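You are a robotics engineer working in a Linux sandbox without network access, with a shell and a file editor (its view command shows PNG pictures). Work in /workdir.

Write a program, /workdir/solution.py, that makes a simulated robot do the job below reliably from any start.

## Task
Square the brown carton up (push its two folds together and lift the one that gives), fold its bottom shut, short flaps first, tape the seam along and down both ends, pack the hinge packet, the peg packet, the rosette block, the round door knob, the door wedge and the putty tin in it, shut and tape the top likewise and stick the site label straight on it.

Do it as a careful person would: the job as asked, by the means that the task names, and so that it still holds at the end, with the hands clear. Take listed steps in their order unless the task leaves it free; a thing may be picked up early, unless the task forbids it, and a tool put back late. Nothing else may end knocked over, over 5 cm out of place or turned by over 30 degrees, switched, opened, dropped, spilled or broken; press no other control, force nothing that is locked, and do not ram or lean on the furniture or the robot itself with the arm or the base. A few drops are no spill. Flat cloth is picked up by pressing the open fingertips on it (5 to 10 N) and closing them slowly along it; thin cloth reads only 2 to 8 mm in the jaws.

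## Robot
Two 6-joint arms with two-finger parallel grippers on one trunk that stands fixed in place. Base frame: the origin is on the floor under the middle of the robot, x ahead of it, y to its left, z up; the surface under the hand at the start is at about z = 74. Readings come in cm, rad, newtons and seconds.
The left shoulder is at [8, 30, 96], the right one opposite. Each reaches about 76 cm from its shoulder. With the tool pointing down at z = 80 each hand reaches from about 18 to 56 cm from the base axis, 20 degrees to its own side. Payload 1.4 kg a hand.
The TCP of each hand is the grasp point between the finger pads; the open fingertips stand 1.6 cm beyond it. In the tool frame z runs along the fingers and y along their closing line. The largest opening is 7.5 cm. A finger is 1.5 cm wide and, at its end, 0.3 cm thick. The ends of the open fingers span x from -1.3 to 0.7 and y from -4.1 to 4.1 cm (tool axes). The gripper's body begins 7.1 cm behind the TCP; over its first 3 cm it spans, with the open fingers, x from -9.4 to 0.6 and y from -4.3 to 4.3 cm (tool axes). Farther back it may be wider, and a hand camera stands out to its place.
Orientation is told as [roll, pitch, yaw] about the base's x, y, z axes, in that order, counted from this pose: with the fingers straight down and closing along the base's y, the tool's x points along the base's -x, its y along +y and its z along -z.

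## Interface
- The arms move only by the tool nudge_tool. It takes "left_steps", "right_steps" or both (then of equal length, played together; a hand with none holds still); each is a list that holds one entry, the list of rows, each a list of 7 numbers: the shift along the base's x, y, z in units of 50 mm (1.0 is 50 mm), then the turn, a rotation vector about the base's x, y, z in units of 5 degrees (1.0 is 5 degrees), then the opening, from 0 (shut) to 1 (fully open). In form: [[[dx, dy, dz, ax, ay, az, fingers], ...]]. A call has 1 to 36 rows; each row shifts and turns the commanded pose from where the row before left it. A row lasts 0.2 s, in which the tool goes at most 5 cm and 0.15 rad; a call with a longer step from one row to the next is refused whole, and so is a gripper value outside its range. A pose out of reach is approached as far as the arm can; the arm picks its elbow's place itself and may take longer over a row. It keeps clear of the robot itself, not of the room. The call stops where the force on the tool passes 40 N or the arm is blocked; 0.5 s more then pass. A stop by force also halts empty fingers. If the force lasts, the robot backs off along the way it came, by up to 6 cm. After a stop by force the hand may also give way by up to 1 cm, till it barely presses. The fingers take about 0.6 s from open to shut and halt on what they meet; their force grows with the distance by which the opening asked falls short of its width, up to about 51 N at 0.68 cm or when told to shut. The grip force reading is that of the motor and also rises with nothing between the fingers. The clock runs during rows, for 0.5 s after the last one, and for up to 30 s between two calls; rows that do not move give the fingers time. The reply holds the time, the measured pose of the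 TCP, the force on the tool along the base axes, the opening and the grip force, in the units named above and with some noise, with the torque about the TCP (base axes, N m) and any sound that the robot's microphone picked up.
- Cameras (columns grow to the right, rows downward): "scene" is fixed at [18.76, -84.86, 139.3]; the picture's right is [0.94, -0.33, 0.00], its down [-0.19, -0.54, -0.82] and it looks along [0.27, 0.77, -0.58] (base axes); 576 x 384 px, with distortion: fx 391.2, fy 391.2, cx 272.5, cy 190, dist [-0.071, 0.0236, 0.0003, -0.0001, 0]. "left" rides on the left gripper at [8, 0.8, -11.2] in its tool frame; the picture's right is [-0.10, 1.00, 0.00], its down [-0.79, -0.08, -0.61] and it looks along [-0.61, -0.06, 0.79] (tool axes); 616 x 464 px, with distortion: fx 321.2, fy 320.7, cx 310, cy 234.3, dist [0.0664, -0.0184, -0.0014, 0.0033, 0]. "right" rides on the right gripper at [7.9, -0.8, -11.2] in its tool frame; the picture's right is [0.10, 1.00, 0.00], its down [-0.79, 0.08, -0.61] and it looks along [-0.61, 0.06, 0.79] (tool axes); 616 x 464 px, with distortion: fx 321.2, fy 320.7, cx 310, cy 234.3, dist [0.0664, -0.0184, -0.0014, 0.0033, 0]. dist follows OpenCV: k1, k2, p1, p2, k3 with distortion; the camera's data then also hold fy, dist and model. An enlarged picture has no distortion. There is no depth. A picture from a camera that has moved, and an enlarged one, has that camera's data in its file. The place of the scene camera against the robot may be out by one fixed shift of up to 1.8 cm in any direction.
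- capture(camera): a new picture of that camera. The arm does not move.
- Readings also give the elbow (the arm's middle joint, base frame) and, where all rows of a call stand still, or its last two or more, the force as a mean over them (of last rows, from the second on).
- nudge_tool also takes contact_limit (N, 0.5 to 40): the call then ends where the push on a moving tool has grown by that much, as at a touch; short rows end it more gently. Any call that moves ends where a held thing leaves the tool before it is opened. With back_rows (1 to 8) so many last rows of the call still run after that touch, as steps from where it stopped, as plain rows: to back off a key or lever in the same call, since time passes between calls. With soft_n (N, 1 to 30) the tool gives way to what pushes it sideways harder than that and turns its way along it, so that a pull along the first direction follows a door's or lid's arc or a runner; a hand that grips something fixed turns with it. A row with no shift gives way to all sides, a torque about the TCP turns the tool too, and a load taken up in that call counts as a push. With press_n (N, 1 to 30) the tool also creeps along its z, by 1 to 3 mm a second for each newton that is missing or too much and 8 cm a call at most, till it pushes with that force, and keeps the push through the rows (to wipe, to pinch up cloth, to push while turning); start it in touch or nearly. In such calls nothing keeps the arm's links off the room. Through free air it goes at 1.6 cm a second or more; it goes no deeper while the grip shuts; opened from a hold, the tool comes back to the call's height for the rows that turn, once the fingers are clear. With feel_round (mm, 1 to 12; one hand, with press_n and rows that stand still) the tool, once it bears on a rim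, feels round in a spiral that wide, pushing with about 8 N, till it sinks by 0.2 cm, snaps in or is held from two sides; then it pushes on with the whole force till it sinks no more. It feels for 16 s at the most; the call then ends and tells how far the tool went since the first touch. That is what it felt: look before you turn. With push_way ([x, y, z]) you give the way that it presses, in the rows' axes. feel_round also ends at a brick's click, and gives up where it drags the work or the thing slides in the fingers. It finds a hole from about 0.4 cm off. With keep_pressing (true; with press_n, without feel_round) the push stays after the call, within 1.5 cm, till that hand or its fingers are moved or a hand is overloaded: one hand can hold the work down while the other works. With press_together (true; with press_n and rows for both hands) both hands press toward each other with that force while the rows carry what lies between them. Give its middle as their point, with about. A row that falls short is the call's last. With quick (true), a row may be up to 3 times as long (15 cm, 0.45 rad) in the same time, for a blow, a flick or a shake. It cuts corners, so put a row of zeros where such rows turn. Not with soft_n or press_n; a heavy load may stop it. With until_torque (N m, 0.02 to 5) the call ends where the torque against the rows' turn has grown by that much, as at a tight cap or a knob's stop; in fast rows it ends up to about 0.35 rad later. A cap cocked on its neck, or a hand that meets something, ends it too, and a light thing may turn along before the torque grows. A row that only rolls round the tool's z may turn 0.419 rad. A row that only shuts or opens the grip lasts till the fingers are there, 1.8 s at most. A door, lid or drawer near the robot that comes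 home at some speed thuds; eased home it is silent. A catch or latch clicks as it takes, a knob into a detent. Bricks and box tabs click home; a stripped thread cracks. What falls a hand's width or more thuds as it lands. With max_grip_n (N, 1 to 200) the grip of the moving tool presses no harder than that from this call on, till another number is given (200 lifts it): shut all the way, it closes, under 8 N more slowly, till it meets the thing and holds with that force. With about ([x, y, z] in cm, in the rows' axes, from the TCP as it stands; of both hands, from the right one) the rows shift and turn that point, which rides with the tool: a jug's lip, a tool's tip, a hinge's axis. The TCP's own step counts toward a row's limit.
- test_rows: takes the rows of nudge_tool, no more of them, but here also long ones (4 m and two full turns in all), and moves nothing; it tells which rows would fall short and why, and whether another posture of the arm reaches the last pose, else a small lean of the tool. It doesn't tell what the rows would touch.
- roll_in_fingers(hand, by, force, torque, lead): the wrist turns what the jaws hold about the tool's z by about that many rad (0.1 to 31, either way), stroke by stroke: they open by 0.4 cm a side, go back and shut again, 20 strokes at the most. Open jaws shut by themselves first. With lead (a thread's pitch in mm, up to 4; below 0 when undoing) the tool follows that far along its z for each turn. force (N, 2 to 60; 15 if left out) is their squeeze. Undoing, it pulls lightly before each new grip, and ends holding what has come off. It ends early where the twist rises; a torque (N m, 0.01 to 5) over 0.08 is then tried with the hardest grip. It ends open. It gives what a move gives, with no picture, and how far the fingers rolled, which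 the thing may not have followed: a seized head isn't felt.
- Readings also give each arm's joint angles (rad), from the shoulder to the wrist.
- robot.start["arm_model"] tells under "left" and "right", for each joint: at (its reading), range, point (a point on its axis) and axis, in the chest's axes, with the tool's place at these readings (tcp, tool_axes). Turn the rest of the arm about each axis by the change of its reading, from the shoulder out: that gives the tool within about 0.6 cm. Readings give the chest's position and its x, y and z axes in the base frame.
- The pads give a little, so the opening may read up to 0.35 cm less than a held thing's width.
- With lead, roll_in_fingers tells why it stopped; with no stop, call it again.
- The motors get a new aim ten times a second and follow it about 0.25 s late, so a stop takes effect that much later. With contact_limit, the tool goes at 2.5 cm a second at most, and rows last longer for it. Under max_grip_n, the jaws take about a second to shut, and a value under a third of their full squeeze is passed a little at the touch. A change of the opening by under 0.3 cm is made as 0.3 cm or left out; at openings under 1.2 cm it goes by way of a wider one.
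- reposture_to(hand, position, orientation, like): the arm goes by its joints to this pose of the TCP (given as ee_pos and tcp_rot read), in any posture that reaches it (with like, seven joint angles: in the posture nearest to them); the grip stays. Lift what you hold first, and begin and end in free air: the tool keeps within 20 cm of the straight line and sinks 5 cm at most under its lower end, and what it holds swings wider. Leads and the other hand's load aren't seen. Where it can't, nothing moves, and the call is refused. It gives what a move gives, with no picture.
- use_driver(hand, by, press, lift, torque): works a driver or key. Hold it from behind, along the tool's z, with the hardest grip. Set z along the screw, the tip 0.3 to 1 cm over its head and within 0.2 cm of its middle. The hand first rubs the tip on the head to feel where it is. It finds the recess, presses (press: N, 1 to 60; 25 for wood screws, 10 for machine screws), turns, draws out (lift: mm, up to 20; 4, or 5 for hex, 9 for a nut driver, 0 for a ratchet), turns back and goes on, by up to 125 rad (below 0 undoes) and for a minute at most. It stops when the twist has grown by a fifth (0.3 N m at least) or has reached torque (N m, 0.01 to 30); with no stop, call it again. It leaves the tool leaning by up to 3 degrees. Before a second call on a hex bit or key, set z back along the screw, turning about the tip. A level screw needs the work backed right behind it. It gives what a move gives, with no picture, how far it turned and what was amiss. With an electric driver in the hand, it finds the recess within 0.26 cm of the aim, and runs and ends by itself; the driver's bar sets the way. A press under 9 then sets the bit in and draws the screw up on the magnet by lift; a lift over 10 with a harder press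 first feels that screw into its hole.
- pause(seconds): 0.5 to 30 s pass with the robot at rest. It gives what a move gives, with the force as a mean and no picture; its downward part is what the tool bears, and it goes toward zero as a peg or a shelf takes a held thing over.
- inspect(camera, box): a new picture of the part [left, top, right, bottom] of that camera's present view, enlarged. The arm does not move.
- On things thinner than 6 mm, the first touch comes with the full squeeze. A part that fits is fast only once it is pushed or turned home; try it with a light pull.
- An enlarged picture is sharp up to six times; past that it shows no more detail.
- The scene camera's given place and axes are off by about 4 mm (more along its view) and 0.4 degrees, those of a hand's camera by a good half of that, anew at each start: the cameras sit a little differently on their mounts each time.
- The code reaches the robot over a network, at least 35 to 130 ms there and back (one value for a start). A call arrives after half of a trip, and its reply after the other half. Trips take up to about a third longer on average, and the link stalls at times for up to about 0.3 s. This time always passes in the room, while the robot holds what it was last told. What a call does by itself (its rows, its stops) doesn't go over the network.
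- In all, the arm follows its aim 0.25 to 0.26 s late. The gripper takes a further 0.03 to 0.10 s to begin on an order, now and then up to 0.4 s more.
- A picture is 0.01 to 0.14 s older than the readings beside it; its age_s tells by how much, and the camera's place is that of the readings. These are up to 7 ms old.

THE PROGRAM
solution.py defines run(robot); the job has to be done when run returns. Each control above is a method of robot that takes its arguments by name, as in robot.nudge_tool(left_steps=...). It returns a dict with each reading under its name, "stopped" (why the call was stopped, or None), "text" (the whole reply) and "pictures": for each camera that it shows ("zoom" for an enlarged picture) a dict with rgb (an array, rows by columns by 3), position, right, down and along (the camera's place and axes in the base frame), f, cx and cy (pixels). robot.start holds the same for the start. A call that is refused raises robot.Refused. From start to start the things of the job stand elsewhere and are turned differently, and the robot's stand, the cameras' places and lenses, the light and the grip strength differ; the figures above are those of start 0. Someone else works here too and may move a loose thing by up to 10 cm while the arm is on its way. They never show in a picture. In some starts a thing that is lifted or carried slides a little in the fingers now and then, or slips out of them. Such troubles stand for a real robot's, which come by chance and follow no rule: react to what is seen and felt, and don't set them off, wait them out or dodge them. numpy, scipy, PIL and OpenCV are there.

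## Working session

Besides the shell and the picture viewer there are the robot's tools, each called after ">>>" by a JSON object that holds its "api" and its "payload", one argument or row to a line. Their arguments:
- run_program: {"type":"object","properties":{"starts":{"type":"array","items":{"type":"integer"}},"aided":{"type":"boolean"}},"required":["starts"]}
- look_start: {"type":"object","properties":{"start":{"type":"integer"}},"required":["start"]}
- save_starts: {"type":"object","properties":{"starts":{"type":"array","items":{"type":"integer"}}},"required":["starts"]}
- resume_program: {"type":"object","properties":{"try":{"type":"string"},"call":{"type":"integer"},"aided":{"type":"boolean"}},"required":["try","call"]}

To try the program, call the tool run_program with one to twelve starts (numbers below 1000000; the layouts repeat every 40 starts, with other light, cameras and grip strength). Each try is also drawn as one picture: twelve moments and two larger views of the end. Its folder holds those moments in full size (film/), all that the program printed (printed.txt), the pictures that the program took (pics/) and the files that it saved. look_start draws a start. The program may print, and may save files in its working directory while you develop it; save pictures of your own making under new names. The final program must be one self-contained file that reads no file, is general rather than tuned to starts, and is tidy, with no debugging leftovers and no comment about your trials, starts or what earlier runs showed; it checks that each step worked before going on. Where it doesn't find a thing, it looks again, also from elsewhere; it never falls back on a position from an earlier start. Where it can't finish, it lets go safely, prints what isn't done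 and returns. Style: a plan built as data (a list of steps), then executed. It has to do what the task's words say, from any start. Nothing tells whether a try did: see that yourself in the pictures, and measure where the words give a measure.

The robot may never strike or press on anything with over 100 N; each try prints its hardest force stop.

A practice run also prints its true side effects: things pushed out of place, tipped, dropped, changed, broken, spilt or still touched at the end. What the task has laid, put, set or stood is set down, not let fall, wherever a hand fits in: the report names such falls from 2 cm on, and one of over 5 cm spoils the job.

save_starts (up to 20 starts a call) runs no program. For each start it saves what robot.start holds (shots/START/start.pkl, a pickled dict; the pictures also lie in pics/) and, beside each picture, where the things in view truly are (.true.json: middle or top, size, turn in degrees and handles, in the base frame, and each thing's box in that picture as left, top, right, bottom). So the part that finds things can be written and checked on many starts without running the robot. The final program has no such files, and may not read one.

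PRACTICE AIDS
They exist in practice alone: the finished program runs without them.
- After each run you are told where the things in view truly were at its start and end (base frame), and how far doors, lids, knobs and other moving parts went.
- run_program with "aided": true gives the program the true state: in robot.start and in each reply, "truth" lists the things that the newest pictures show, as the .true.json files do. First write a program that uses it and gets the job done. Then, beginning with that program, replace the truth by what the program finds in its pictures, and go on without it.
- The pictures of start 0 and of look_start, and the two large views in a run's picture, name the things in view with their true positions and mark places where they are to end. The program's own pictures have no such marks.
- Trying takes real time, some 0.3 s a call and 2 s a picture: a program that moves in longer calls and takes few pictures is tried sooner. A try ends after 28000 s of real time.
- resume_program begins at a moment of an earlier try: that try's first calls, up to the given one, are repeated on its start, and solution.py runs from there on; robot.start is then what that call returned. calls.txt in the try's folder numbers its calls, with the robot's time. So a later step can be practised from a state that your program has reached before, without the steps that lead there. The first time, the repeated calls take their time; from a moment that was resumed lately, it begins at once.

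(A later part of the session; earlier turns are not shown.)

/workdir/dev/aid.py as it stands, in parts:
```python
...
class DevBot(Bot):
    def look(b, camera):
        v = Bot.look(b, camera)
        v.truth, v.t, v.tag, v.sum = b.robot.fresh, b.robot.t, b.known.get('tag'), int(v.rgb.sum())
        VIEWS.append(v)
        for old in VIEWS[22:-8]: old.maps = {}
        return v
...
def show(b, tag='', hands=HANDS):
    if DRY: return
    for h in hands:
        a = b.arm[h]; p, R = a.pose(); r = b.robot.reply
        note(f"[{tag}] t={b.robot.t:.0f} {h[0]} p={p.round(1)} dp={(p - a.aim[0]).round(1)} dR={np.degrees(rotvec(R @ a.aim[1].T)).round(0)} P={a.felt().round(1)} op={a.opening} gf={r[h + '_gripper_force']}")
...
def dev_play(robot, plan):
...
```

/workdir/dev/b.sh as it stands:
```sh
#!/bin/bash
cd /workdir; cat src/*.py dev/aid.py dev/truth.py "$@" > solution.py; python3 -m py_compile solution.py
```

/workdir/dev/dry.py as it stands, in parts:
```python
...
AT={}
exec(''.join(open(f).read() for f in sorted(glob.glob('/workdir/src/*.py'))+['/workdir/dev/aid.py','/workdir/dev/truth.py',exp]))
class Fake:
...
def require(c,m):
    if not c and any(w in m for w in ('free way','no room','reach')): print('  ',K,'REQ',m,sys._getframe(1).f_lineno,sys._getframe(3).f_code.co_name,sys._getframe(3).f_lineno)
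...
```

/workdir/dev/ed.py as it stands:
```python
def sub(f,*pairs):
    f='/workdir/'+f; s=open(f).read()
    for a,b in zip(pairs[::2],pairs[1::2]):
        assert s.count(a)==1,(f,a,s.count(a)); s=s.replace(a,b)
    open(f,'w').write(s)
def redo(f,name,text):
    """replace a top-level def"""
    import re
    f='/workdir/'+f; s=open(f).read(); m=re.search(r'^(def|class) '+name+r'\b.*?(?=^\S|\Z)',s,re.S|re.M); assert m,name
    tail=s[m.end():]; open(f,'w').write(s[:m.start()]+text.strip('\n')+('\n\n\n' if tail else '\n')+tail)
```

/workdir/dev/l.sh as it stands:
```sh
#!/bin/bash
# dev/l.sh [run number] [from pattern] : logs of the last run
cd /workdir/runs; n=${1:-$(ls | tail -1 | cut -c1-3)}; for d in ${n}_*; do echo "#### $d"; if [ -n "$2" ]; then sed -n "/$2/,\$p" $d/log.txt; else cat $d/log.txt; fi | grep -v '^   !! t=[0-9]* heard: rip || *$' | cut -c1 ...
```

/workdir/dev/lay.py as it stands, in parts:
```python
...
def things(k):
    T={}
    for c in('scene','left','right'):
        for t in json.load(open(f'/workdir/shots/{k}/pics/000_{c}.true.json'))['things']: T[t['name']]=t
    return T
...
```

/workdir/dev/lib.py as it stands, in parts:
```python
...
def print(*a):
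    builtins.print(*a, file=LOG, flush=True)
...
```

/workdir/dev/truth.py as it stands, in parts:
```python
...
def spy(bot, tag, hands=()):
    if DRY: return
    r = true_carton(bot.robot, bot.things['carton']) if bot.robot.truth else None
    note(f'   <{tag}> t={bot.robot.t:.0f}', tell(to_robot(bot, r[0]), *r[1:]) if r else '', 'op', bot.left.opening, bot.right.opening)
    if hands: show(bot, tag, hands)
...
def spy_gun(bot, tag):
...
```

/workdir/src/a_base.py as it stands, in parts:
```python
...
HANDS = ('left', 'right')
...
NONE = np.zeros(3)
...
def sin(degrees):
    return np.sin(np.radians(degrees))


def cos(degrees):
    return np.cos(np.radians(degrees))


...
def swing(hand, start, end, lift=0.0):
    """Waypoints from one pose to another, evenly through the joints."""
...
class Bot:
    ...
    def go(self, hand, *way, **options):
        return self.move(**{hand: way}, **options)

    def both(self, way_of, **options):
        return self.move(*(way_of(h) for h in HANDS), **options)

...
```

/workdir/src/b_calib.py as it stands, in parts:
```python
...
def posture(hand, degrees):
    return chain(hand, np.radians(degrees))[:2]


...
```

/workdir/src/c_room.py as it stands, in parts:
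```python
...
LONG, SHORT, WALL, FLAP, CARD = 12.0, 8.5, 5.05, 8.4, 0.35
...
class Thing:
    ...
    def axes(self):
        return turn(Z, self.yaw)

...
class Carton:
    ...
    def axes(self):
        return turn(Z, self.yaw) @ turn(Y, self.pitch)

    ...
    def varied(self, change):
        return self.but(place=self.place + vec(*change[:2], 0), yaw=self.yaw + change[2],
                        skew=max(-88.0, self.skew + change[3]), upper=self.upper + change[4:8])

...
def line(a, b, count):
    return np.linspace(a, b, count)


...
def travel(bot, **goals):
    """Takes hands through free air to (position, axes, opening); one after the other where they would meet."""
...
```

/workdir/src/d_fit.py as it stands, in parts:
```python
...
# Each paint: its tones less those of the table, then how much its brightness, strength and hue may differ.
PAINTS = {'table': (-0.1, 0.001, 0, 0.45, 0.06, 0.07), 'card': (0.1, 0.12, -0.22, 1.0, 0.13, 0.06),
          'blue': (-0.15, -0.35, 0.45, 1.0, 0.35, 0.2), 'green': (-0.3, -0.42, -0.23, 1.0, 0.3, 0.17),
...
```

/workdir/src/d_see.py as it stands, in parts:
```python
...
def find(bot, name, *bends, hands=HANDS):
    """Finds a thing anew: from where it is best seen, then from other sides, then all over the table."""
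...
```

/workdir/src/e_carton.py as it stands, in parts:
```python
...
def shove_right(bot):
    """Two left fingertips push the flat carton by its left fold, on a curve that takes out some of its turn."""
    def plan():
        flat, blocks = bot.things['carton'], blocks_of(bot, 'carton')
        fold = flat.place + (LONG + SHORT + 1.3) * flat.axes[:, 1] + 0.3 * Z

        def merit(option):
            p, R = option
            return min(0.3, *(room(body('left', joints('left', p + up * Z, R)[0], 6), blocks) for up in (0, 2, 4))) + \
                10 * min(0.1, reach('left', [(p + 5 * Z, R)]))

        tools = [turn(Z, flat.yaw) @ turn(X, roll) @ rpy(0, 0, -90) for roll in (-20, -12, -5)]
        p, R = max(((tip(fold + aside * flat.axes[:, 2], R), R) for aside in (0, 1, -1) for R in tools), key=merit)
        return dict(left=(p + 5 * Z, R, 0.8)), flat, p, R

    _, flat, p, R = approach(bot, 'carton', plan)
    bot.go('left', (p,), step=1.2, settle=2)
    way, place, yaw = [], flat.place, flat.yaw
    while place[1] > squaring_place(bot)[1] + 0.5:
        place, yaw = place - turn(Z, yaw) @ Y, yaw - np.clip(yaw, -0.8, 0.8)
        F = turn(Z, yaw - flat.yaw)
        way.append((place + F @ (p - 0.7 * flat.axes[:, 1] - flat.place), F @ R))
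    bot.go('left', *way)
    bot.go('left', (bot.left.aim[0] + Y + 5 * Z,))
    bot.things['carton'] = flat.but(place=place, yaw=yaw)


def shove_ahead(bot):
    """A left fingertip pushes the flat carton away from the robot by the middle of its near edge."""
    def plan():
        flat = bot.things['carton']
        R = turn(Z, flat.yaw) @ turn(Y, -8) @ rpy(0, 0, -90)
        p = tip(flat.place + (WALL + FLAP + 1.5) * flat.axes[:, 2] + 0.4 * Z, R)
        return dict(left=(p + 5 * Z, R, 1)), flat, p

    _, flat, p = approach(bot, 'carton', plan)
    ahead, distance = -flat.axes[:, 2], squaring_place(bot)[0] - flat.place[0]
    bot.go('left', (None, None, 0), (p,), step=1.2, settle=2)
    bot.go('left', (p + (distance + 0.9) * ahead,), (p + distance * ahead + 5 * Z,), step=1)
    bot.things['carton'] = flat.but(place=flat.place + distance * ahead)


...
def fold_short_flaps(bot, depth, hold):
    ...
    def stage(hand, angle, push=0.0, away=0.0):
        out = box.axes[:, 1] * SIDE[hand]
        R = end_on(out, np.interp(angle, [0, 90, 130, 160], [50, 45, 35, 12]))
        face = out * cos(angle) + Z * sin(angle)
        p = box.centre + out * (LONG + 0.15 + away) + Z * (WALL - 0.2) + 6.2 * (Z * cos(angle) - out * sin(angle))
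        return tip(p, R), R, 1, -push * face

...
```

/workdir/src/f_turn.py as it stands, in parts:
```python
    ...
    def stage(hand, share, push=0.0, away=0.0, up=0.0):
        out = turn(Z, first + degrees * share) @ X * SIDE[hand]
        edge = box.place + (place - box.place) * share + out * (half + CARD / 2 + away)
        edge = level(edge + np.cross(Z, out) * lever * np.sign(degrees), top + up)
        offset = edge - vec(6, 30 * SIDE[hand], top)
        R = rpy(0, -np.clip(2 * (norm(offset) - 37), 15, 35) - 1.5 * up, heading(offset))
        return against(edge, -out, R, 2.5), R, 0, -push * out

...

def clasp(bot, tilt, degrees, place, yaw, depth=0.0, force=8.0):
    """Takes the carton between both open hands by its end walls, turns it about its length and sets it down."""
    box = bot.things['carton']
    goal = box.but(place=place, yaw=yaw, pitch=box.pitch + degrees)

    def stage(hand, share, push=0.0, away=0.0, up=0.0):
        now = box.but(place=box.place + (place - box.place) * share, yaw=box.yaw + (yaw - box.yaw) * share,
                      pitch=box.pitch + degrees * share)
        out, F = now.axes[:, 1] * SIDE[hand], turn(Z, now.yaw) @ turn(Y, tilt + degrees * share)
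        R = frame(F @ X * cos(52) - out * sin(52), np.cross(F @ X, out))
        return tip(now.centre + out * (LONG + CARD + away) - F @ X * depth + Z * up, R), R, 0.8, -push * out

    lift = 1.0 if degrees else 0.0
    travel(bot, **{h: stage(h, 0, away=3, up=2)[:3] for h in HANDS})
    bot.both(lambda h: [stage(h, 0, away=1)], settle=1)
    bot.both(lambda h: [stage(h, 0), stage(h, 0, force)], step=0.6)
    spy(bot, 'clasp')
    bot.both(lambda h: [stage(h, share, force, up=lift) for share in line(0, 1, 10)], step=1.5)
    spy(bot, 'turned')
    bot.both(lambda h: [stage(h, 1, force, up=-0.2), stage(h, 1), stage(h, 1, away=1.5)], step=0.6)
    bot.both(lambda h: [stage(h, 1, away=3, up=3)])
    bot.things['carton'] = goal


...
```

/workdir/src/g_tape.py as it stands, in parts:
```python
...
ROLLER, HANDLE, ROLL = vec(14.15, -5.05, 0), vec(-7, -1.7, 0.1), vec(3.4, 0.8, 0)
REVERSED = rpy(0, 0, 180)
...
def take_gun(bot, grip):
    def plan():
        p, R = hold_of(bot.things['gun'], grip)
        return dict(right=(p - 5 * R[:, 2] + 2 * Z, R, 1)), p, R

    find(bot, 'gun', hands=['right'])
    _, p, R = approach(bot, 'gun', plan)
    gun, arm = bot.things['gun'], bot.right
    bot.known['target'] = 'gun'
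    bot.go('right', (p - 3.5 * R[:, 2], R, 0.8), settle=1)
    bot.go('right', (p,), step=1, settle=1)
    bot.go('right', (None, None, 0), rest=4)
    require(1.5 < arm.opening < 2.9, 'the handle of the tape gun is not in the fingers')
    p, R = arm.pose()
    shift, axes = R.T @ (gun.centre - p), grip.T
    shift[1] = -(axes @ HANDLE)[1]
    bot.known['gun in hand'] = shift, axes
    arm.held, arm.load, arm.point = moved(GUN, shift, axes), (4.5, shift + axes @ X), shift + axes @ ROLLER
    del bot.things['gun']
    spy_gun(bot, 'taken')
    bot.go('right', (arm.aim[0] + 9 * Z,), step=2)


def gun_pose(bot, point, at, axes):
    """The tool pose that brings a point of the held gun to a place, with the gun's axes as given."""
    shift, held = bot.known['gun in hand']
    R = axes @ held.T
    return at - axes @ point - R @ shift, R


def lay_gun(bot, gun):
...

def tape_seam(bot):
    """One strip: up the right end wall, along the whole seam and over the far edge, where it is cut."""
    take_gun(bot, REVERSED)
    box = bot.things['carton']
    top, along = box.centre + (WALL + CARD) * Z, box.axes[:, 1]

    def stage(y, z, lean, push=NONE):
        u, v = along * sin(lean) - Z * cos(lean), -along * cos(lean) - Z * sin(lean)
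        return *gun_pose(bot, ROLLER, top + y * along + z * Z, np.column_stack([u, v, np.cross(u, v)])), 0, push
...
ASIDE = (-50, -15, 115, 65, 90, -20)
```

```bash
cd /workdir && cat > tmp/e.py <<'E'
import sys,re; sys.path.insert(0,'/workdir/dev')
from ed import *
redo('src/g_tape.py','tape_seam','''
def rolling(bot, y, z, lean, push=NONE):
    """The waypoint with the gun's roller so far along the seam from its middle, and so high over it."""
    box = bot.things['carton']
    along = box.axes[:, 1]
    u, v = along * sin(lean) - Z * cos(lean), -along * cos(lean) - Z * sin(lean)
    at = box.centre + y * along + (WALL + CARD + z) * Z
    return *gun_pose(bot, ROLLER, at, np.column_stack([u, v, np.cross(u, v)])), 0, push


def lay_tape(bot):
    """Rolls a strip up the right end wall and along the whole seam; the left hand makes way once the tape holds."""
    along = bot.things['carton'].axes[:, 1]

    def roll(*stages, **options):
        bot.go('right', *[rolling(bot, *stage) for stage in stages], **options)

    travel(bot, right=rolling(bot, -16, 2, 8)[:3])
    roll((-15, -5.5, 8), step=1.5, settle=1)
    spy_gun(bot, 'near')
    bot.heard = ''
    roll((-13.4, -5.5, 8), (-13.4, -5.5, 8, 5.5 * along), step=0.5, rest=2)
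    roll((-13.4, -0.5, 8, 5.5 * along), (-13.4, 1, 8, 2 * along), (-12.2, 1.6, 5, along), (-11.5, 1.3, 0, -2 * Z),
         (-11, 1.2, 0, -8 * Z), (-1, 1.2, 0, along - 8 * Z), step=0.8)
    spy_gun(bot, 'top')
    require('rip' in bot.heard, 'no tape has come off the roll')
    p, R = bot.left.aim
    bot.go('left', (None, None, None, NONE), (p + 3 * Z,), step=1)
    bot.go('left', (p + 5 * Z + 10 * along,), *swing('left', (p + 5 * Z + 10 * along, R), posture('left', ASIDE), 3), step=4.5)
    roll((10.5, 1.2, 5, along - 7 * Z), (12, 1.2, 8, along - 5 * Z), (13.2, 1.4, 10), step=1)
    spy_gun(bot, 'end')


def cut_tape(bot):
    """Lowers the roller beyond the far edge till the blade behind it meets the tape."""
    bot.heard = ''
    for y, lean in ((14.6, 10), (15.6, 20), (14.2, 25)):
        bot.go('right', rolling(bot, y, 1.5, lean), step=1)
        for z in (-0.5, -1.2, -2, -2.8):
            if 'snap' not in bot.heard:
                bot.go('right', rolling(bot, y, z, lean), step=0.5, rest=1)
                spy_gun(bot, 'cut')
        bot.go('right', rolling(bot, y, 1.5, lean), step=1)
        if 'snap' in bot.heard:
            break
    require('snap' in bot.heard, 'the tape is not cut')
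    bot.go('right', rolling(bot, 15, 5, 5), rolling(bot, -12, 7, 0), step=4)


def lay_gun_by(bot):
    lay_gun(bot, bot.known['parking place'])
    find(bot, 'carton', 'long flaps')
''')
sub('src/d_fit.py',"'card': (0.1, 0.12, -0.22, 1.0, 0.13, 0.06)","'card': (0.0, 0.092, -0.168, 1.1, 0.135, 0.06)")
sub('src/c_room.py',"upper=self.upper + change[4:8])","upper=np.minimum(self.upper + change[4:8], [170, 170, 91, 91]))")
sub('src/e_carton.py','''    bot.go('left', (p + (distance + 0.9) * ahead,), (p + distance * ahead + 5 * Z,), step=1)
''','''    show(bot, 'low', ['left'])
    bot.go('left', (p + (distance + 1.2) * ahead,), step=1, settle=1)
    show(bot, 'far', ['left']); bot.look('right'); spy(bot, 'far')
    bot.go('left', (p + distance * ahead + 5 * Z,), step=2)
''',"    bot.go('left', *way)\n","    show(bot, 'low', ['left']); bot.look('right')\n    bot.go('left', *way, step=1, settle=1)\n    show(bot, 'far', ['left']); bot.look('right'); spy(bot, 'far')\n")
E
python3 tmp/e.py; cat > dev/x2.py <<'E'
STRIP = [(take_gun, REVERSED), (lay_tape,), (cut_tape,), (lay_gun_by,)]
SEAM = [(fold_long_flaps,), *STRIP, (turn_round,), (hold_down,), *STRIP]
def run(robot): dev_play(robot, [(calibrate,), (take_stock,), (park_gun,), (bring_carton,), (square_up,), (stand_up,), (true_up,), (fold_short_flaps, 153, 3), *SEAM, (lay_over,), (stand_up,), (fold_short_flaps, 155, 30), *SEAM, (return_gun,)])
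E
python3 dev/dry.py dev/x2.py 0 2>&1 | cut -c1-200; dev/b.sh dev/x2.py
```

```text
  0 stand_up: margin 0.02 l [29.  5. 91.] q=[ 56.   7. 174. -78.  94. -73.] Ltravel:15<stand_up
t 678
```

>>> {"api": "resume_program", "payload": {
  "try": "076_start1",
  "call": 117,
  "aided": true
}}

```text
start 1: the program ran to its end; ended at 546 s after 118 calls; force stops 0; side effects: none; picture: runs/077_start1/film.png
truly, at the start (base frame, cm): brown carton middle [51.4, 7.5, 74.2], turned -82.0 degrees; hinge packet middle [55.8, 35.1, 75.4], turned 174.0 degrees; brown carton inside top [47.0, 6.9, 82.8], turned -82.0 degrees; peg packet middle [41.8, 29.2, 75.7], turned 12.0 degrees; rosette block middle [58.8, 25.9, 75.2], turned -161.0 degrees; round door knob middle [71.4, 27.9, 75.9], turned -109.0 degrees; door wedge middle [66.3, 39.3, 75.5], turned -24.0 degrees; putty tin middle [47.2, 49.9, 75.7], turned 116.0 degrees; site label middle [51.7, -48.6, 81.5], turned -111.0 degrees; brown carton front bottom flap middle [42.1, 6.2, 74.2], turned to 0.0 degrees (shut 90.0, open 0.0); brown carton back bottom flap middle [44.5, -10.6, 75.2], turned to 0.0 degrees (shut 90.0, open 0.0); brown carton left bottom flap middle [42.0, 9.8, 74.9], turned to 0.0 degrees (shut 90.0, open 0.0); brown carton right bottom flap middle [45.4, -14.0, 74.5], turned to -0.0 degrees (shut 90.0, open 0.0); brown carton back wall middle [53.8, -9.3, 75.2], turned to 178.0 degrees (shut 90.0, open 0.0); brown carton left wall middle [50.9, 11.0, 74.9], turned to 2.0 degrees (shut 90.0, open 0.0); brown carton front top flap middle [60.7, 8.8, 74.2], turned to 0.0 degrees (shut 90.0, open 0.0)
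truly, at the end (base frame, cm): brown carton middle [53.2, -3.2, 87.6], turned 89.0 degrees; hinge packet middle [55.8, 35.1, 75.4], turned 174.0 degrees; brown carton inside top [44.6, -3.0, 92.1], turned 89.0 degrees; peg packet middle [41.8, 29.2, 75.7], turned 12.0 degrees; rosette block middle [58.8, 27.0, 75.2], turned -170.0 degrees; round door knob middle [71.4, 27.9, 75.9], turned -109.0 degrees; door wedge middle [66.3, 39.3, 75.5], turned -24.0 degrees; putty tin middle [47.2, 49.9, 75.7], turned 116.0 degrees; site label middle [51.7, -48.6, 81.5], turned -111.0 degrees; brown carton back bottom flap middle [40.2, -2.2, 92.7], turned to 90.3 degrees (shut 90.0, open 0.0); brown carton back wall middle [35.9, -2.1, 87.6], turned to 92.2 degrees (shut 90.0, open 0.0); brown carton right bottom flap middle [44.6, 5.2, 92.0], turned to 94.8 degrees (shut 90.0, open 0.0); brown carton front bottom flap middle [48.9, -3.1, 92.7], turned to 90.3 degrees (shut 90.0, open 0.0); brown carton left bottom flap middle [44.5, -10.5, 92.0], turned to 94.8 degrees (shut 90.0, open 0.0); brown carton right wall middle [44.9, 9.5, 87.6], turned to 87.8 degrees (shut 90.0, open 0.0); brown carton left wall middle [44.2, -14.8, 87.6], turned to 87.8 degrees (shut 90.0, open 0.0)
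truly, parts that move: brown carton front bottom flap turns from 90 (shut) to 0 (open) degrees: 0 at the start, -0.1 to 90.4 on the way, 90.3 at the end; brown carton back bottom flap turns from 90 (shut) to 0 (open) degrees: 0 at the start, -1.9 to 90.4 on the way, 90.3 at the end; brown carton left bottom flap turns from 90 (shut) to 0 (open) degrees: 0 at the start, 0 to 164 on the way, 94.8 at the end; brown carton right bottom flap turns from 90 (shut) to 0 (open) degrees: -0 at the start, -0.8 to 164.1 on the way, 94.8 at the end; brown carton back wall turns from 90 (shut) to 0 (open) degrees: 178 at the start, 45 to 178 on the way, 92.2 at the end; brown carton left wall turns from 90 (shut) to 0 (open) degrees: 2 at the start, 2 to 135 on the way, 87.8 at the end; brown carton front top flap turns from 90 (shut) to 0 (open) degrees: 0 at the start, 0 to 1.6 on the way, 0.5 at the end; brown carton left top flap turns from 90 (shut) to 0 (open) degrees: 0 at the start, -3.2 to 1.4 on the way, -1 at the end
```

```bash
cd /workdir; W=190 dev/l.sh | grep -v "seen gun"
```

```text
#### 077_start1
resumed /workdir/runs/076_start1/index.pkl 258.7 0.05 fold_long_flaps
   <taken> t=292  centre err [-0.5  0.1 -0. ] rot [ 0. -0. -1.]
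== 9 take_gun t=293.7 call=130 cpu=3
   <near> t=304  centre err [-0.6  0.1  0.2] rot [-0.  1. -0.] roller [  0.6 -14.9  -4. ] P [ 4.  1. -4.] xy=[41.  -4.2] yaw=-0 skew=-2 up=[96 85 90 90] lo=[-1  0  0  0] DZ=-0.4 TILT=2
   !! t=313 heard: rip, rip, rip || 
   <top> t=313  centre err [-0.7  0.4  0.1] rot [-0.  2. -0.] roller [ 0.  -1.7  0.6] P [-0.  1. -6.] xy=[41.  -4.2] yaw=-0 skew=-2 up=[96 85 90 90] lo=[-1  0  0  0] DZ=-0.4 TILT=2
   !! t=326 heard: rip, rip || 
   <end> t=326  centre err [-0.7  0.2 -0. ] rot [-0.  2.  0.] roller [ 0.5 13.1  1.8] P [-1. -0.  1.] xy=[41.  -4.2] yaw=-0 skew=-2 up=[96 96 90 90] lo=[0 0 0 0] DZ=-0.4 TILT=2
== 10 lay_tape t=325.6 call=138 cpu=0
   <cut> t=328  centre err [-0.8  0.3 -0. ] rot [-0.  1.  0.] roller [ 0.6 14.9  1.2] P [ 0.  0. -0.] xy=[41.  -4.2] yaw=-0 skew=-2 up=[96 96 90 90] lo=[0 0 0 0] DZ=-0.4 TILT=2
   <cut> t=330  centre err [-0.7  0.2  0. ] rot [-0.  2. -0.] roller [ 0.6 15.   0.5] P [ 0.  0. -0.] xy=[41.  -4.2] yaw=-0 skew=-2 up=[96 96 90 90] lo=[0 0 0 0] DZ=-0.4 TILT=2
   <cut> t=331  centre err [-0.8  0.3 -0. ] rot [-0.  2.  1.] roller [ 0.6 14.8 -0.4] P [ 1.  0. -0.] xy=[41.  -4.2] yaw=-0 skew=-2 up=[96 96 90 90] lo=[0 0 0 0] DZ=-0.4 TILT=2
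   !! t=332 heard: snap || 
   <cut> t=332  centre err [-0.8  0.2 -0. ] rot [-0.  1.  0.] roller [ 0.6 15.  -1. ] P [ 0.  0. -0.] xy=[41.  -4.2] yaw=-0 skew=-2 up=[96 96 90 90] lo=[0 0 0 0] DZ=-0.4 TILT=1
== 11 cut_tape t=336.2 call=145 cpu=0
   <over> t=344  centre err [-0.7  0.3 -0.2] rot [-0.  1.  0.]
   <laid>  off [ 0.2 -0.6  0. ] yaw -0.86 tilt 0
   seen xy=[41.1 -4.1] yaw=-0 skew=-2 up=[88 89 91 91] m=0.15[  0.43   0.73 154.34] | err [0.1 0.1] 0 sk 0 fl [-8 -7  1  1] lo [-1  0  0  0] DZ=-0.4 TILT=2
== 12 lay_gun_by t=359.4 call=153 cpu=3
   <swivel> t=372 xy=[43.1 -4.8] yaw=-75 skew=-2 up=[96 95 90 90] lo=[0 0 0 0] op 0.0 0.0
   seen xy=[42.8 -4.4] yaw=107 skew=-2 up=[88 90 91 89] m=0.13[  0.34   0.75 265.42] | err [-0.3  0.4] 2 sk -0 fl [-7  0  1 -1] lo [-1  0  0  1]
   <swivel> t=387 xy=[43.3 -4.9] yaw=-176 skew=-2 up=[95 90 90 90] lo=[-1  0  0  0] op 0.0 0.0
   seen xy=[43.6 -4.7] yaw=4 skew=-3 up=[87 91 91 81] m=0.10[  0.31   0.72 157.87] | err [0.2 0.2] -1 sk -1 fl [-9 -5  1 -9] lo [0 0 0 0]
== 13 turn_round t=390.5 call=167 cpu=6
== 14 hold_down t=398.1 call=171 cpu=0
   <taken> t=426  centre err [-0.5  0.3 -0. ] rot [-0.  0. -1.]
== 15 take_gun t=427.6 call=184 cpu=3
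   <near> t=437  centre err [-0.7 -0.2  0.2] rot [-0.  2. -1.] roller [  0.6 -14.8  -4.4] P [ 2.  1. -1.] xy=[43.5 -5. ] yaw=4 skew=-2 up=[96 91 90 90] lo=[0 0 0 0]
   !! t=447 heard: rip, rip, rip, rip || 
   <top> t=447  centre err [-0.9  0.3  0.1] rot [-0.  2.  0.] roller [-0.  -1.6  0.8] P [ 0.  1. -7.] xy=[43.7 -4.9] yaw=4 skew=-2 up=[96 91 90 90] lo=[0 0 0 0]
   !! t=459 heard: rip, rip || 
   <end> t=459  centre err [-0.9  0.2 -0. ] rot [-0.  2.  0.] roller [ 0.6 13.3  2.4] P [0. 0. 0.] xy=[43.5 -4.9] yaw=3 skew=-2 up=[96 95 90 90] lo=[0 0 0 0]
== 16 lay_tape t=458.6 call=192 cpu=0
   <cut> t=461  centre err [-0.9  0.2  0.1] rot [-0.  2. -0.] roller [ 0.6 15.1  1.2] P [ 1.  0. -0.] xy=[43.5 -4.9] yaw=3 skew=-2 up=[96 95 90 90] lo=[0 0 0 0]
   <cut> t=462  centre err [-0.9  0.2  0. ] rot [-0.  2.  1.] roller [ 0.6 14.8  0.5] P [ 1.  0. -1.] xy=[43.5 -4.9] yaw=3 skew=-2 up=[96 95 90 90] lo=[0 0 0 0]
   <cut> t=464  centre err [-0.9  0.2  0. ] rot [-0.  2.  1.] roller [ 0.5 14.8 -0.2] P [ 1.  1. -1.] xy=[43.5 -4.9] yaw=3 skew=-2 up=[96 95 90 90] lo=[0 0 0 0]
   <cut> t=465  centre err [-0.9  0.1 -0.1] rot [-0.  2. -0.] roller [ 0.5 15.  -1. ] P [ 1.  1. -1.] xy=[43.5 -4.9] yaw=3 skew=-2 up=[96 95 90 90] lo=[0 0 0 0]
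   <cut> t=470  centre err [-0.9 -0.   0.2] rot [-0.  2.  0.] roller [ 0.3 15.7  1.2] P [ 1.  1. -1.] xy=[43.5 -4.9] yaw=3 skew=-2 up=[96 95 90 90] lo=[0 0 0 0]
   <cut> t=471  centre err [-0.8 -0.   0.2] rot [-0.  2.  0.] roller [ 0.3 15.7  0.4] P [ 1.  1. -0.] xy=[43.5 -4.9] yaw=3 skew=-2 up=[96 95 90 90] lo=[0 0 0 0]
   <cut> t=472  centre err [-0.8  0.1  0.1] rot [-0.  2.  1.] roller [ 0.6 15.7 -0.5] P [ 0.  0. -0.] xy=[43.5 -4.9] yaw=3 skew=-2 up=[96 95 90 90] lo=[0 0 0 0]
   <cut> t=473  centre err [-0.9 -0.   0.1] rot [-0.  3.  0.] roller [ 0.6 15.7 -1.2] P [ 1.  0. -0.] xy=[43.5 -4.9] yaw=3 skew=-2 up=[96 95 90 90] lo=[0 0 0 0]
   <cut> t=478  centre err [-0.9 -0.   0.1] rot [-0.  3.  1.] roller [ 0.7 14.3  1.2] P [ 0.  0. -0.] xy=[43.5 -4.9] yaw=3 skew=-2 up=[96 95 90 90] lo=[0 0 0 0]
   <cut> t=479  centre err [-0.9 -0.   0.1] rot [-0.  2.  0.] roller [ 0.7 14.4  0.6] P [ 0.  0. -0.] xy=[43.5 -4.9] yaw=3 skew=-2 up=[96 95 90 90] lo=[0 0 0 0]
   !! t=481 heard: snap || 
   <cut> t=481  centre err [-0.9 -0.   0.1] rot [-0.  2.  1.] roller [ 0.7 14.4  0. ] P [ 0.  0. -0.] xy=[43.5 -4.9] yaw=3 skew=-2 up=[96 95 90 90] lo=[0 0 0 0]
== 17 cut_tape t=485.2 call=210 cpu=0
   <over> t=494  centre err [-0.7  0.3 -0.7] rot [-1.  5. -1.]
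   <laid>  off [ 0.6 -0.2  0. ] yaw -0.86 tilt 0
   seen xy=[43.3 -4.8] yaw=2 skew=-3 up=[86 90 91 78] m=0.15[  0.36   0.72 148.78] | err [-0.2  0.2] -1 sk -1 fl [-10  -6   1 -12] lo [0 0 0 0]
== 18 lay_gun_by t=508.9 call=218 cpu=3
   <clasp> t=522 xy=[43.6 -4.9] yaw=3 skew=-2 up=[96 95 90 78] lo=[ 1 -1  0  0] op 5.93 5.97
   <turned> t=526 xy=[42.2 -2.3] yaw=2 skew=-2 up=[95 95 91 90] lo=[ 1 -1  0  0] DZ=-0.4 TILT=2 op 5.97 5.97
   seen xy=[46.6 -2. ] yaw=4 skew=-3 up=[ 3  6 10  6] m=0.06[  0.27   0.82 187.5 ] | err [4.4 0.1] 2 sk -0 fl [-92 -89 -81 -84] lo [86 90 91 78] DZ=4.5 TILT=88
== 19 lay_over t=532.8 call=228 cpu=4
   <at> t=542 xy=[44.4 -1.9] yaw=-0 skew=2 up=[ 3  6 10 -1] lo=[95 95 90 90] DZ=4.7 TILT=90 op 5.24 7.49
   <lifted> t=544 xy=[44.6 -1.8] yaw=-0 skew=-2 up=[95 95 90 90] lo=[86 90 91 78] DZ=4.7 TILT=90 op 3.34 7.49
FAILED in 20 stand_up t=546 Trouble('a flap is not in the fingers')  | require:28 < pinch:1269 < stand_up:1296
[fail] t=546 l p=[37.1  0.7 97.5] dp=[ 0.2 -0.2  1. ] dR=[-2. -1.  1.] P=[ 0.7 -0.3 -0.1] op=0.0 gf=41.4
[fail] t=546 r p=[ 29.8 -22.1 107.2] dp=[ 0.7 -0.2  0.7] dR=[-0. -4. -1.] P=[ 0.8  1.3 -2.2] op=7.49 gf=0.0
```

```bash
cd /workdir; ls runs/077_start1/film | head -20; sed -n '/^2[12][0-9] /p' runs/077_start1/calls.txt | tr '\n' ';'
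```

```text
00_0s.png
01_27s.png
02_59s.png
03_98s.png
04_126s.png
05_161s.png
06_203s.png
07_251s.png
08_322s.png
09_387s.png
10_485s.png
11_546s.png
210 485.2 s nudge_tool;211 491.9 s nudge_tool;212 492.9 s nudge_tool;213 494.0 s nudge_tool;214 495.9 s nudge_tool;215 497.3 s nudge_tool;216 498.6 s nudge_tool;217 503.8 s nudge_tool;218 508.9 s nudge_tool;219 509.0 s capture;220 509.2 s capture;221 517.9 s nudge_tool;222 518.7 s nudge_tool;223 519.8 s nudge_tool;224 521.6 s nudge_tool;225 526.1 s nudge_tool;226 528.6 s nudge_tool;227 529.7 s nudge_tool;228 532.8 s nudge_tool;229 533.0 s capture;
```

```bash
cd /workdir && cat > tmp/e.py <<'E'
import sys,re; sys.path.insert(0,'/workdir/dev')
from ed import *
sub('src/f_turn.py','''    spy(bot, 'clasp')
    bot.both(lambda h: [stage(h, share, force, up=lift) for share in line(0, 1, 10)], step=1.5)
''','''    spy(bot, 'clasp', HANDS); bot.robot.capture(camera='scene')
    for share in line(0, 1, 5):
        bot.both(lambda h: [stage(h, share, force, up=lift)], step=1.5)
        spy(bot, 'clasp', HANDS); bot.robot.capture(camera='scene')
''',"lift = 1.0 if","lift = 2.5 if","R, 0.8, -push","R, 1, -push","force=8.0","force=11.0")
sub('src/g_tape.py',"for z in (-0.5, -1.2, -2, -2.8):","for z in np.arange(-0.8, -5, -0.8):","(4.5, shift + axes @ X)","(3.8, shift + axes @ X)")
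E
python3 tmp/e.py; dev/b.sh dev/x2.py
```

```text
(no output)
```

>>> {"api": "resume_program", "payload": {
  "try": "077_start1",
  "call": 218,
  "aided": true
}}

```text
start 1: the program ran to its end; ended at 687 s after 72 calls; force stops 0; side effects: site carton back top is still touched; site carton front top is still touched; site tape gun is still touched; picture: runs/078_start1/film.png
truly, at the start (base frame, cm): brown carton middle [51.4, 7.5, 74.2], turned -82.0 degrees; hinge packet middle [55.8, 35.1, 75.4], turned 174.0 degrees; brown carton inside top [47.0, 6.9, 82.8], turned -82.0 degrees; peg packet middle [41.8, 29.2, 75.7], turned 12.0 degrees; rosette block middle [58.8, 25.9, 75.2], turned -161.0 degrees; round door knob middle [71.4, 27.9, 75.9], turned -109.0 degrees; door wedge middle [66.3, 39.3, 75.5], turned -24.0 degrees; putty tin middle [47.2, 49.9, 75.7], turned 116.0 degrees; site label middle [51.7, -48.6, 81.5], turned -111.0 degrees; brown carton front bottom flap middle [42.1, 6.2, 74.2], turned to 0.0 degrees (shut 90.0, open 0.0); brown carton back bottom flap middle [44.5, -10.6, 75.2], turned to 0.0 degrees (shut 90.0, open 0.0); brown carton left bottom flap middle [42.0, 9.8, 74.9], turned to 0.0 degrees (shut 90.0, open 0.0); brown carton right bottom flap middle [45.4, -14.0, 74.5], turned to -0.0 degrees (shut 90.0, open 0.0); brown carton back wall middle [53.8, -9.3, 75.2], turned to 178.0 degrees (shut 90.0, open 0.0); brown carton left wall middle [50.9, 11.0, 74.9], turned to 2.0 degrees (shut 90.0, open 0.0); brown carton front top flap middle [60.7, 8.8, 74.2], turned to 0.0 degrees (shut 90.0, open 0.0)
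truly, at the end (base frame, cm): brown carton middle [34.2, -7.2, 79.2], turned 94.0 degrees; hinge packet middle [55.8, 35.1, 75.4], turned 174.0 degrees; peg packet middle [41.8, 29.2, 75.7], turned 12.0 degrees; rosette block middle [58.8, 27.0, 75.2], turned -170.0 degrees; round door knob middle [71.4, 27.9, 75.9], turned -109.0 degrees; door wedge middle [66.3, 39.3, 75.5], turned -24.0 degrees; putty tin middle [47.2, 49.9, 75.7], turned 116.0 degrees; site label middle [51.7, -48.6, 81.5], turned -111.0 degrees; brown carton right top flap middle [42.4, 1.7, 83.0], turned to 102.3 degrees (shut 90.0, open 0.0); brown carton right wall middle [41.9, 5.9, 79.2], turned to 87.7 degrees (shut 90.0, open 0.0); blue tape gun middle [38.4, -20.2, 95.8], turned -119.0 degrees; brown carton back top flap middle [47.1, -5.6, 84.3], turned to 90.3 degrees (shut 90.0, open 0.0); brown carton front top flap middle [38.5, -6.9, 84.3], turned to 90.4 degrees (shut 90.0, open 0.0); brown carton back wall middle [51.4, -5.3, 79.2], turned to 92.3 degrees (shut 90.0, open 0.0); brown carton back bottom flap middle [47.1, -5.6, 74.2], turned to 90.1 degrees (shut 90.0, open 0.0); brown carton left top flap middle [43.2, -14.2, 83.6], turned to 94.6 degrees (shut 90.0, open 0.0)
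truly, parts that move: brown carton front bottom flap turns from 90 (shut) to 0 (open) degrees: 0 at the start, 0 to 90.4 on the way, 90.2 at the end; brown carton back bottom flap turns from 90 (shut) to 0 (open) degrees: 0 at the start, 0 to 90.4 on the way, 90.1 at the end; brown carton left bottom flap turns from 90 (shut) to 0 (open) degrees: 0 at the start, 0 to 95.9 on the way, 92 at the end; brown carton right bottom flap turns from 90 (shut) to 0 (open) degrees: -0 at the start, -0 to 95.8 on the way, 91.4 at the end; brown carton back wall turns from 90 (shut) to 0 (open) degrees: 178 at the start, 92.2 to 178 on the way, 92.3 at the end; brown carton left wall turns from 90 (shut) to 0 (open) degrees: 2 at the start, 2 to 87.8 on the way, 87.7 at the end; brown carton front top flap turns from 90 (shut) to 0 (open) degrees: 0 at the start, -0.5 to 90.4 on the way, 90.4 at the end; brown carton left top flap turns from 90 (shut) to 0 (open) degrees: -1.1 at the start, -1.2 to 154.8 on the way, 94.6 at the end
```

```bash
cd /workdir; W=170 dev/l.sh | grep -v "seen gun" | head -70
```

```text
#### 078_start1
resumed /workdir/runs/077_start1/index.pkl 508.9 0.71 lay_gun_by
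   <clasp> t=520 xy=[43.3 -4.9] yaw=5 skew=-2 up=[96 95 90 78] lo=[ 0 -1  0  0] op 7.45 7.49
[clasp] t=520 l p=[42.1  8.7 88.9] dp=[ 0.3 -0.1  0.7] dR=[-1. -1.  1.] P=[ -0.1 -10.5   0.6] op=7.45 gf=0.0
[clasp] t=520 r p=[ 43.3 -18.6  88.9] dp=[ 0.3 -0.2  0.7] dR=[-0. -2. -1.] P=[ 3.4 14.  -2. ] op=7.49 gf=0.0
   <clasp> t=521 xy=[43.5 -4.6] yaw=9 skew=-2 up=[96 95 90 90] lo=[0 0 0 0] DZ=2.2 TILT=7 op 7.45 7.49
[clasp] t=521 l p=[41.7  8.6 90.5] dp=[-0.2 -0.2 -0.2] dR=[-0.  0.  0.] P=[-0.5 -9.4  1.7] op=7.45 gf=0.7
[clasp] t=521 r p=[ 44.  -18.5  92.7] dp=[ 1.  -0.1  2. ] dR=[-0. -6. -1.] P=[ 1.  12.3 -2.8] op=7.49 gf=0.1
   <clasp> t=522 xy=[43.9 -3.9] yaw=10 skew=-2 up=[95 95 90 78] lo=[0 0 0 0] DZ=3.7 TILT=40 op 7.49 7.45
[clasp] t=522 l p=[42.1  9.1 92.8] dp=[-0.  -0.4 -0.5] dR=[ 1. -1.  0.] P=[-4.7 -5.5  5.4] op=7.49 gf=0.6
[clasp] t=522 r p=[ 45.2 -17.6  96.5] dp=[2.2 0.1 3.2] dR=[ -0. -11.   0.] P=[-0.5 12.  -4.8] op=7.45 gf=0.0
   <clasp> t=524 xy=[44.3 -5.8] yaw=0 skew=2 up=[ 0 90 91  0] lo=[94 95  0 90] DZ=-4.9 TILT=90 op 7.45 7.49
[clasp] t=524 l p=[42.7  6.3 96.2] dp=[ 0.2 -4.   2.8] dR=[-7. -5. -6.] P=[-1.2 -0.3  0.1] op=7.45 gf=0.1
[clasp] t=524 r p=[ 42.7 -13.2  94.9] dp=[-0.4  3.8  1.6] dR=[ 6. -3.  6.] P=[-1.8 -1.   1.9] op=7.49 gf=0.1
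   <clasp> t=526 xy=[44.3 -5.8] yaw=0 skew=2 up=[ 0 90 91  0] lo=[94 95  0 90] DZ=-4.9 TILT=90 op 7.45 7.49
[clasp] t=526 l p=[43.7  6.6 93. ] dp=[ 0.7 -4.3  2.1] dR=[-8. -5. -5.] P=[-1.5  1.3  0.8] op=7.45 gf=0.0
[clasp] t=526 r p=[ 43.6 -12.2  92.8] dp=[0.4 4.1 2. ] dR=[ 8. -4.  3.] P=[-1.1 -0.2 -0.1] op=7.49 gf=0.1
   <clasp> t=528 xy=[43.3 -5.7] yaw=0 skew=2 up=[86 90 91  0] lo=[94 94 90 90] DZ=3.5 TILT=90 op 7.49 7.49
[clasp] t=528 l p=[45.8  5.9 91.3] dp=[ 2.4 -5.7  5.1] dR=[-16.  -9.  -1.] P=[-3.9  2.1 -6.7] op=7.49 gf=1.7
[clasp] t=528 r p=[ 45.7 -10.1  91.3] dp=[2.3 5.6 5. ] dR=[15. -8. -1.] P=[-3.7 -1.  -7.4] op=7.49 gf=1.0
   <turned> t=528 xy=[42.9 -5.7] yaw=0 skew=2 up=[86 90 91  0] lo=[94 94 90 90] DZ=3.5 TILT=90 op 7.49 7.49
   seen xy=[ 42.1 -11.4] yaw=-3 skew=-3 up=[ 2 -1  1 -5] m=0.24[  0.48   0.87 233.15] | err [0.1 0.6] -0 sk -5 fl [ 2  0  0 -5] lo [86 94 91 90]
== 19 lay_over t=535.5 call=236 cpu=3
   <at> t=544 xy=[ 42. -12.] yaw=-3 skew=2 up=[ 0 -1  1  0] lo=[86 90 90 90] op 5.24 7.49
   <lifted> t=546 xy=[ 41.  -11.4] yaw=0 skew=2 up=[ 0 -1  1 -1] lo=[86 90 91 90] DZ=1.0 TILT=16 op 3.34 7.49
   <pinch> t=548 xy=[ 40.6 -11. ] yaw=1 skew=2 up=[ 0 -1  1  1] lo=[86 90 91 90] DZ=1.4 TILT=20 op 0.27 7.49
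   <down> t=553 xy=[43.4 -0.6] yaw=0 skew=-2 up=[ 2 -1 90 -5] lo=[ 0 -1  4  1] DZ=-3.2 TILT=90 op 0.27 7.49
   seen xy=[42.7 -0. ] yaw=2 skew=-7 up=[13  8  0 -6] m=0.05[  0.26   0.8  226.88] | err [-0.7  0.6] 1 sk -10 fl [13  9 -1 -8] lo [86 92 91 78] DZ=-1.8 TILT=0
== 20 stand_up t=561.7 call=248 cpu=2
   <over> t=603 xy=[43.1  0. ] yaw=-2 skew=2 up=[168 155   0  -6] lo=[91 92 90 78] DZ=-1.8 TILT=0 op 7.49 7.49
   seen xy=[42.5  0.5] yaw=-0 skew=-11 up=[116 108  -3  14] m=0.09[  0.3    0.79 208.7 ] | err [-0.5  0.5] 1 sk -13 fl [14 14 -3 13] lo [91 90 91 78] DZ=-1.8 TILT=0
== 21 fold_short_flaps t=608.2 call=255 cpu=2
   <pinch> t=617 xy=[42.7  0.1] yaw=-1 skew=2 up=[103  95   0   2] lo=[91 90 91 78] DZ=-1.8 TILT=1 op 0.27 0.23
   <48> t=620 xy=[42.5 -5.2] yaw=0 skew=2 up=[103  95  43  45] lo=[91 92 91 78] DZ=-1.8 TILT=0 op 0.27 0.23
   <near> t=621 xy=[42.6 -5.3] yaw=0 skew=2 up=[103  95  54  45] lo=[91 92 91 78] DZ=-1.8 TILT=0 op 0.23 0.23
   <trap> t=623 xy=[42.6 -5.2] yaw=1 skew=2 up=[103  95  56  54] lo=[91 92 91 78] DZ=-1.8 TILT=0 op 0.27 0.27
   <out> t=625 xy=[42.4 -4.8] yaw=1 skew=2 up=[102  95  58  55] lo=[91 92 91 78] DZ=-1.8 TILT=0 op 0.91 0.27
   <straddle> t=631 xy=[42.4 -4.8] yaw=1 skew=2 up=[102  95  72  68] lo=[91 92 91 78] DZ=-1.8 TILT=0 op 5.7 0.27
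   <right out> t=634 xy=[43.1 -5.7] yaw=6 skew=2 up=[102  95  75  72] lo=[91 90 91 78] DZ=-1.6 TILT=1 op 5.74 0.95
   seen xy=[41.5 -6.6] yaw=2 skew=6 up=[89 95 91 91] m=0.27[ 0.45  0.91 66.69] | err [-1.5 -1. ] -4 sk 4 fl [-13   0   1   1] lo [86 92 91 90] DZ=-0.4 TILT=0
== 22 fold_long_flaps t=638.3 call=270 cpu=1
   <taken> t=666  centre err [-0.5  0.2 -0. ] rot [-0.  0. -1.]
== 23 take_gun t=668.1 call=284 cpu=2
   <near> t=677  centre err [-0.3 -0.2  0.2] rot [-0.  2. -1.] roller [  0.2 -14.7  -5.1] P [ 3.  1. -1.] xy=[43.  -5.6] yaw=6 skew=2 up=[102  95  90  90] lo=[86 90 91 90
   <top> t=687  centre err [-0.3  0.7  0. ] rot [-0.  1.  1.] roller [ -6.1 -13.2  -5.4] P [-1.  7.  2.] xy=[42.9 -5.5] yaw=5 skew=2 up=[102  95  90  90] lo=[86 90 91 90]
FAILED in 24 lay_tape t=687 Trouble('no tape has come off the roll')  | require:28 < lay_tape:1613
[fail] t=687 l p=[42.4  5.  85.3] dp=[-0.   0.4 -2.3] dR=[4. 1. 2.] P=[ -0.7   2.5 -12. ] op=4.75 gf=0.1
[fail] t=687 r p=[ 40.4 -15.  100.8] dp=[-1.3 -4.1 -7.8] dR=[-21.  13.  -4.] P=[-1.   7.3  1.9] op=2.17 gf=53.4
```

```bash
cd /workdir && ls runs/078_start1/pics | tail -4; python3 -c "
import cv2,glob,numpy as np
F=sorted(glob.glob('runs/078_start1/pics/*scene.png')); print(F)
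I=[cv2.resize(cv2.imread(f)[0:300,60:400],None,fx=1.2,fy=1.2) for f in F[-7:-3]+F[-1:]]; I.append(cv2.resize(cv2.imread(sorted(glob.glob('runs/078_start1/film/*'))[-2])[0:300,60:400],None,fx=1.2,fy=1.2))
cv2.imwrite('tmp/m.png',np.vstack([np.hstack(I[:3]),np.hstack(I[3:])]))"
```

```text
322_right.json
322_right.png
336_scene.json
336_scene.png
['runs/078_start1/pics/265_scene.png', 'runs/078_start1/pics/267_scene.png', 'runs/078_start1/pics/269_scene.png', 'runs/078_start1/pics/271_scene.png', 'runs/078_start1/pics/273_scene.png', 'runs/078_start1/pics/275_scene.png', 'runs/078_start1/pics/336_scene.png']
```

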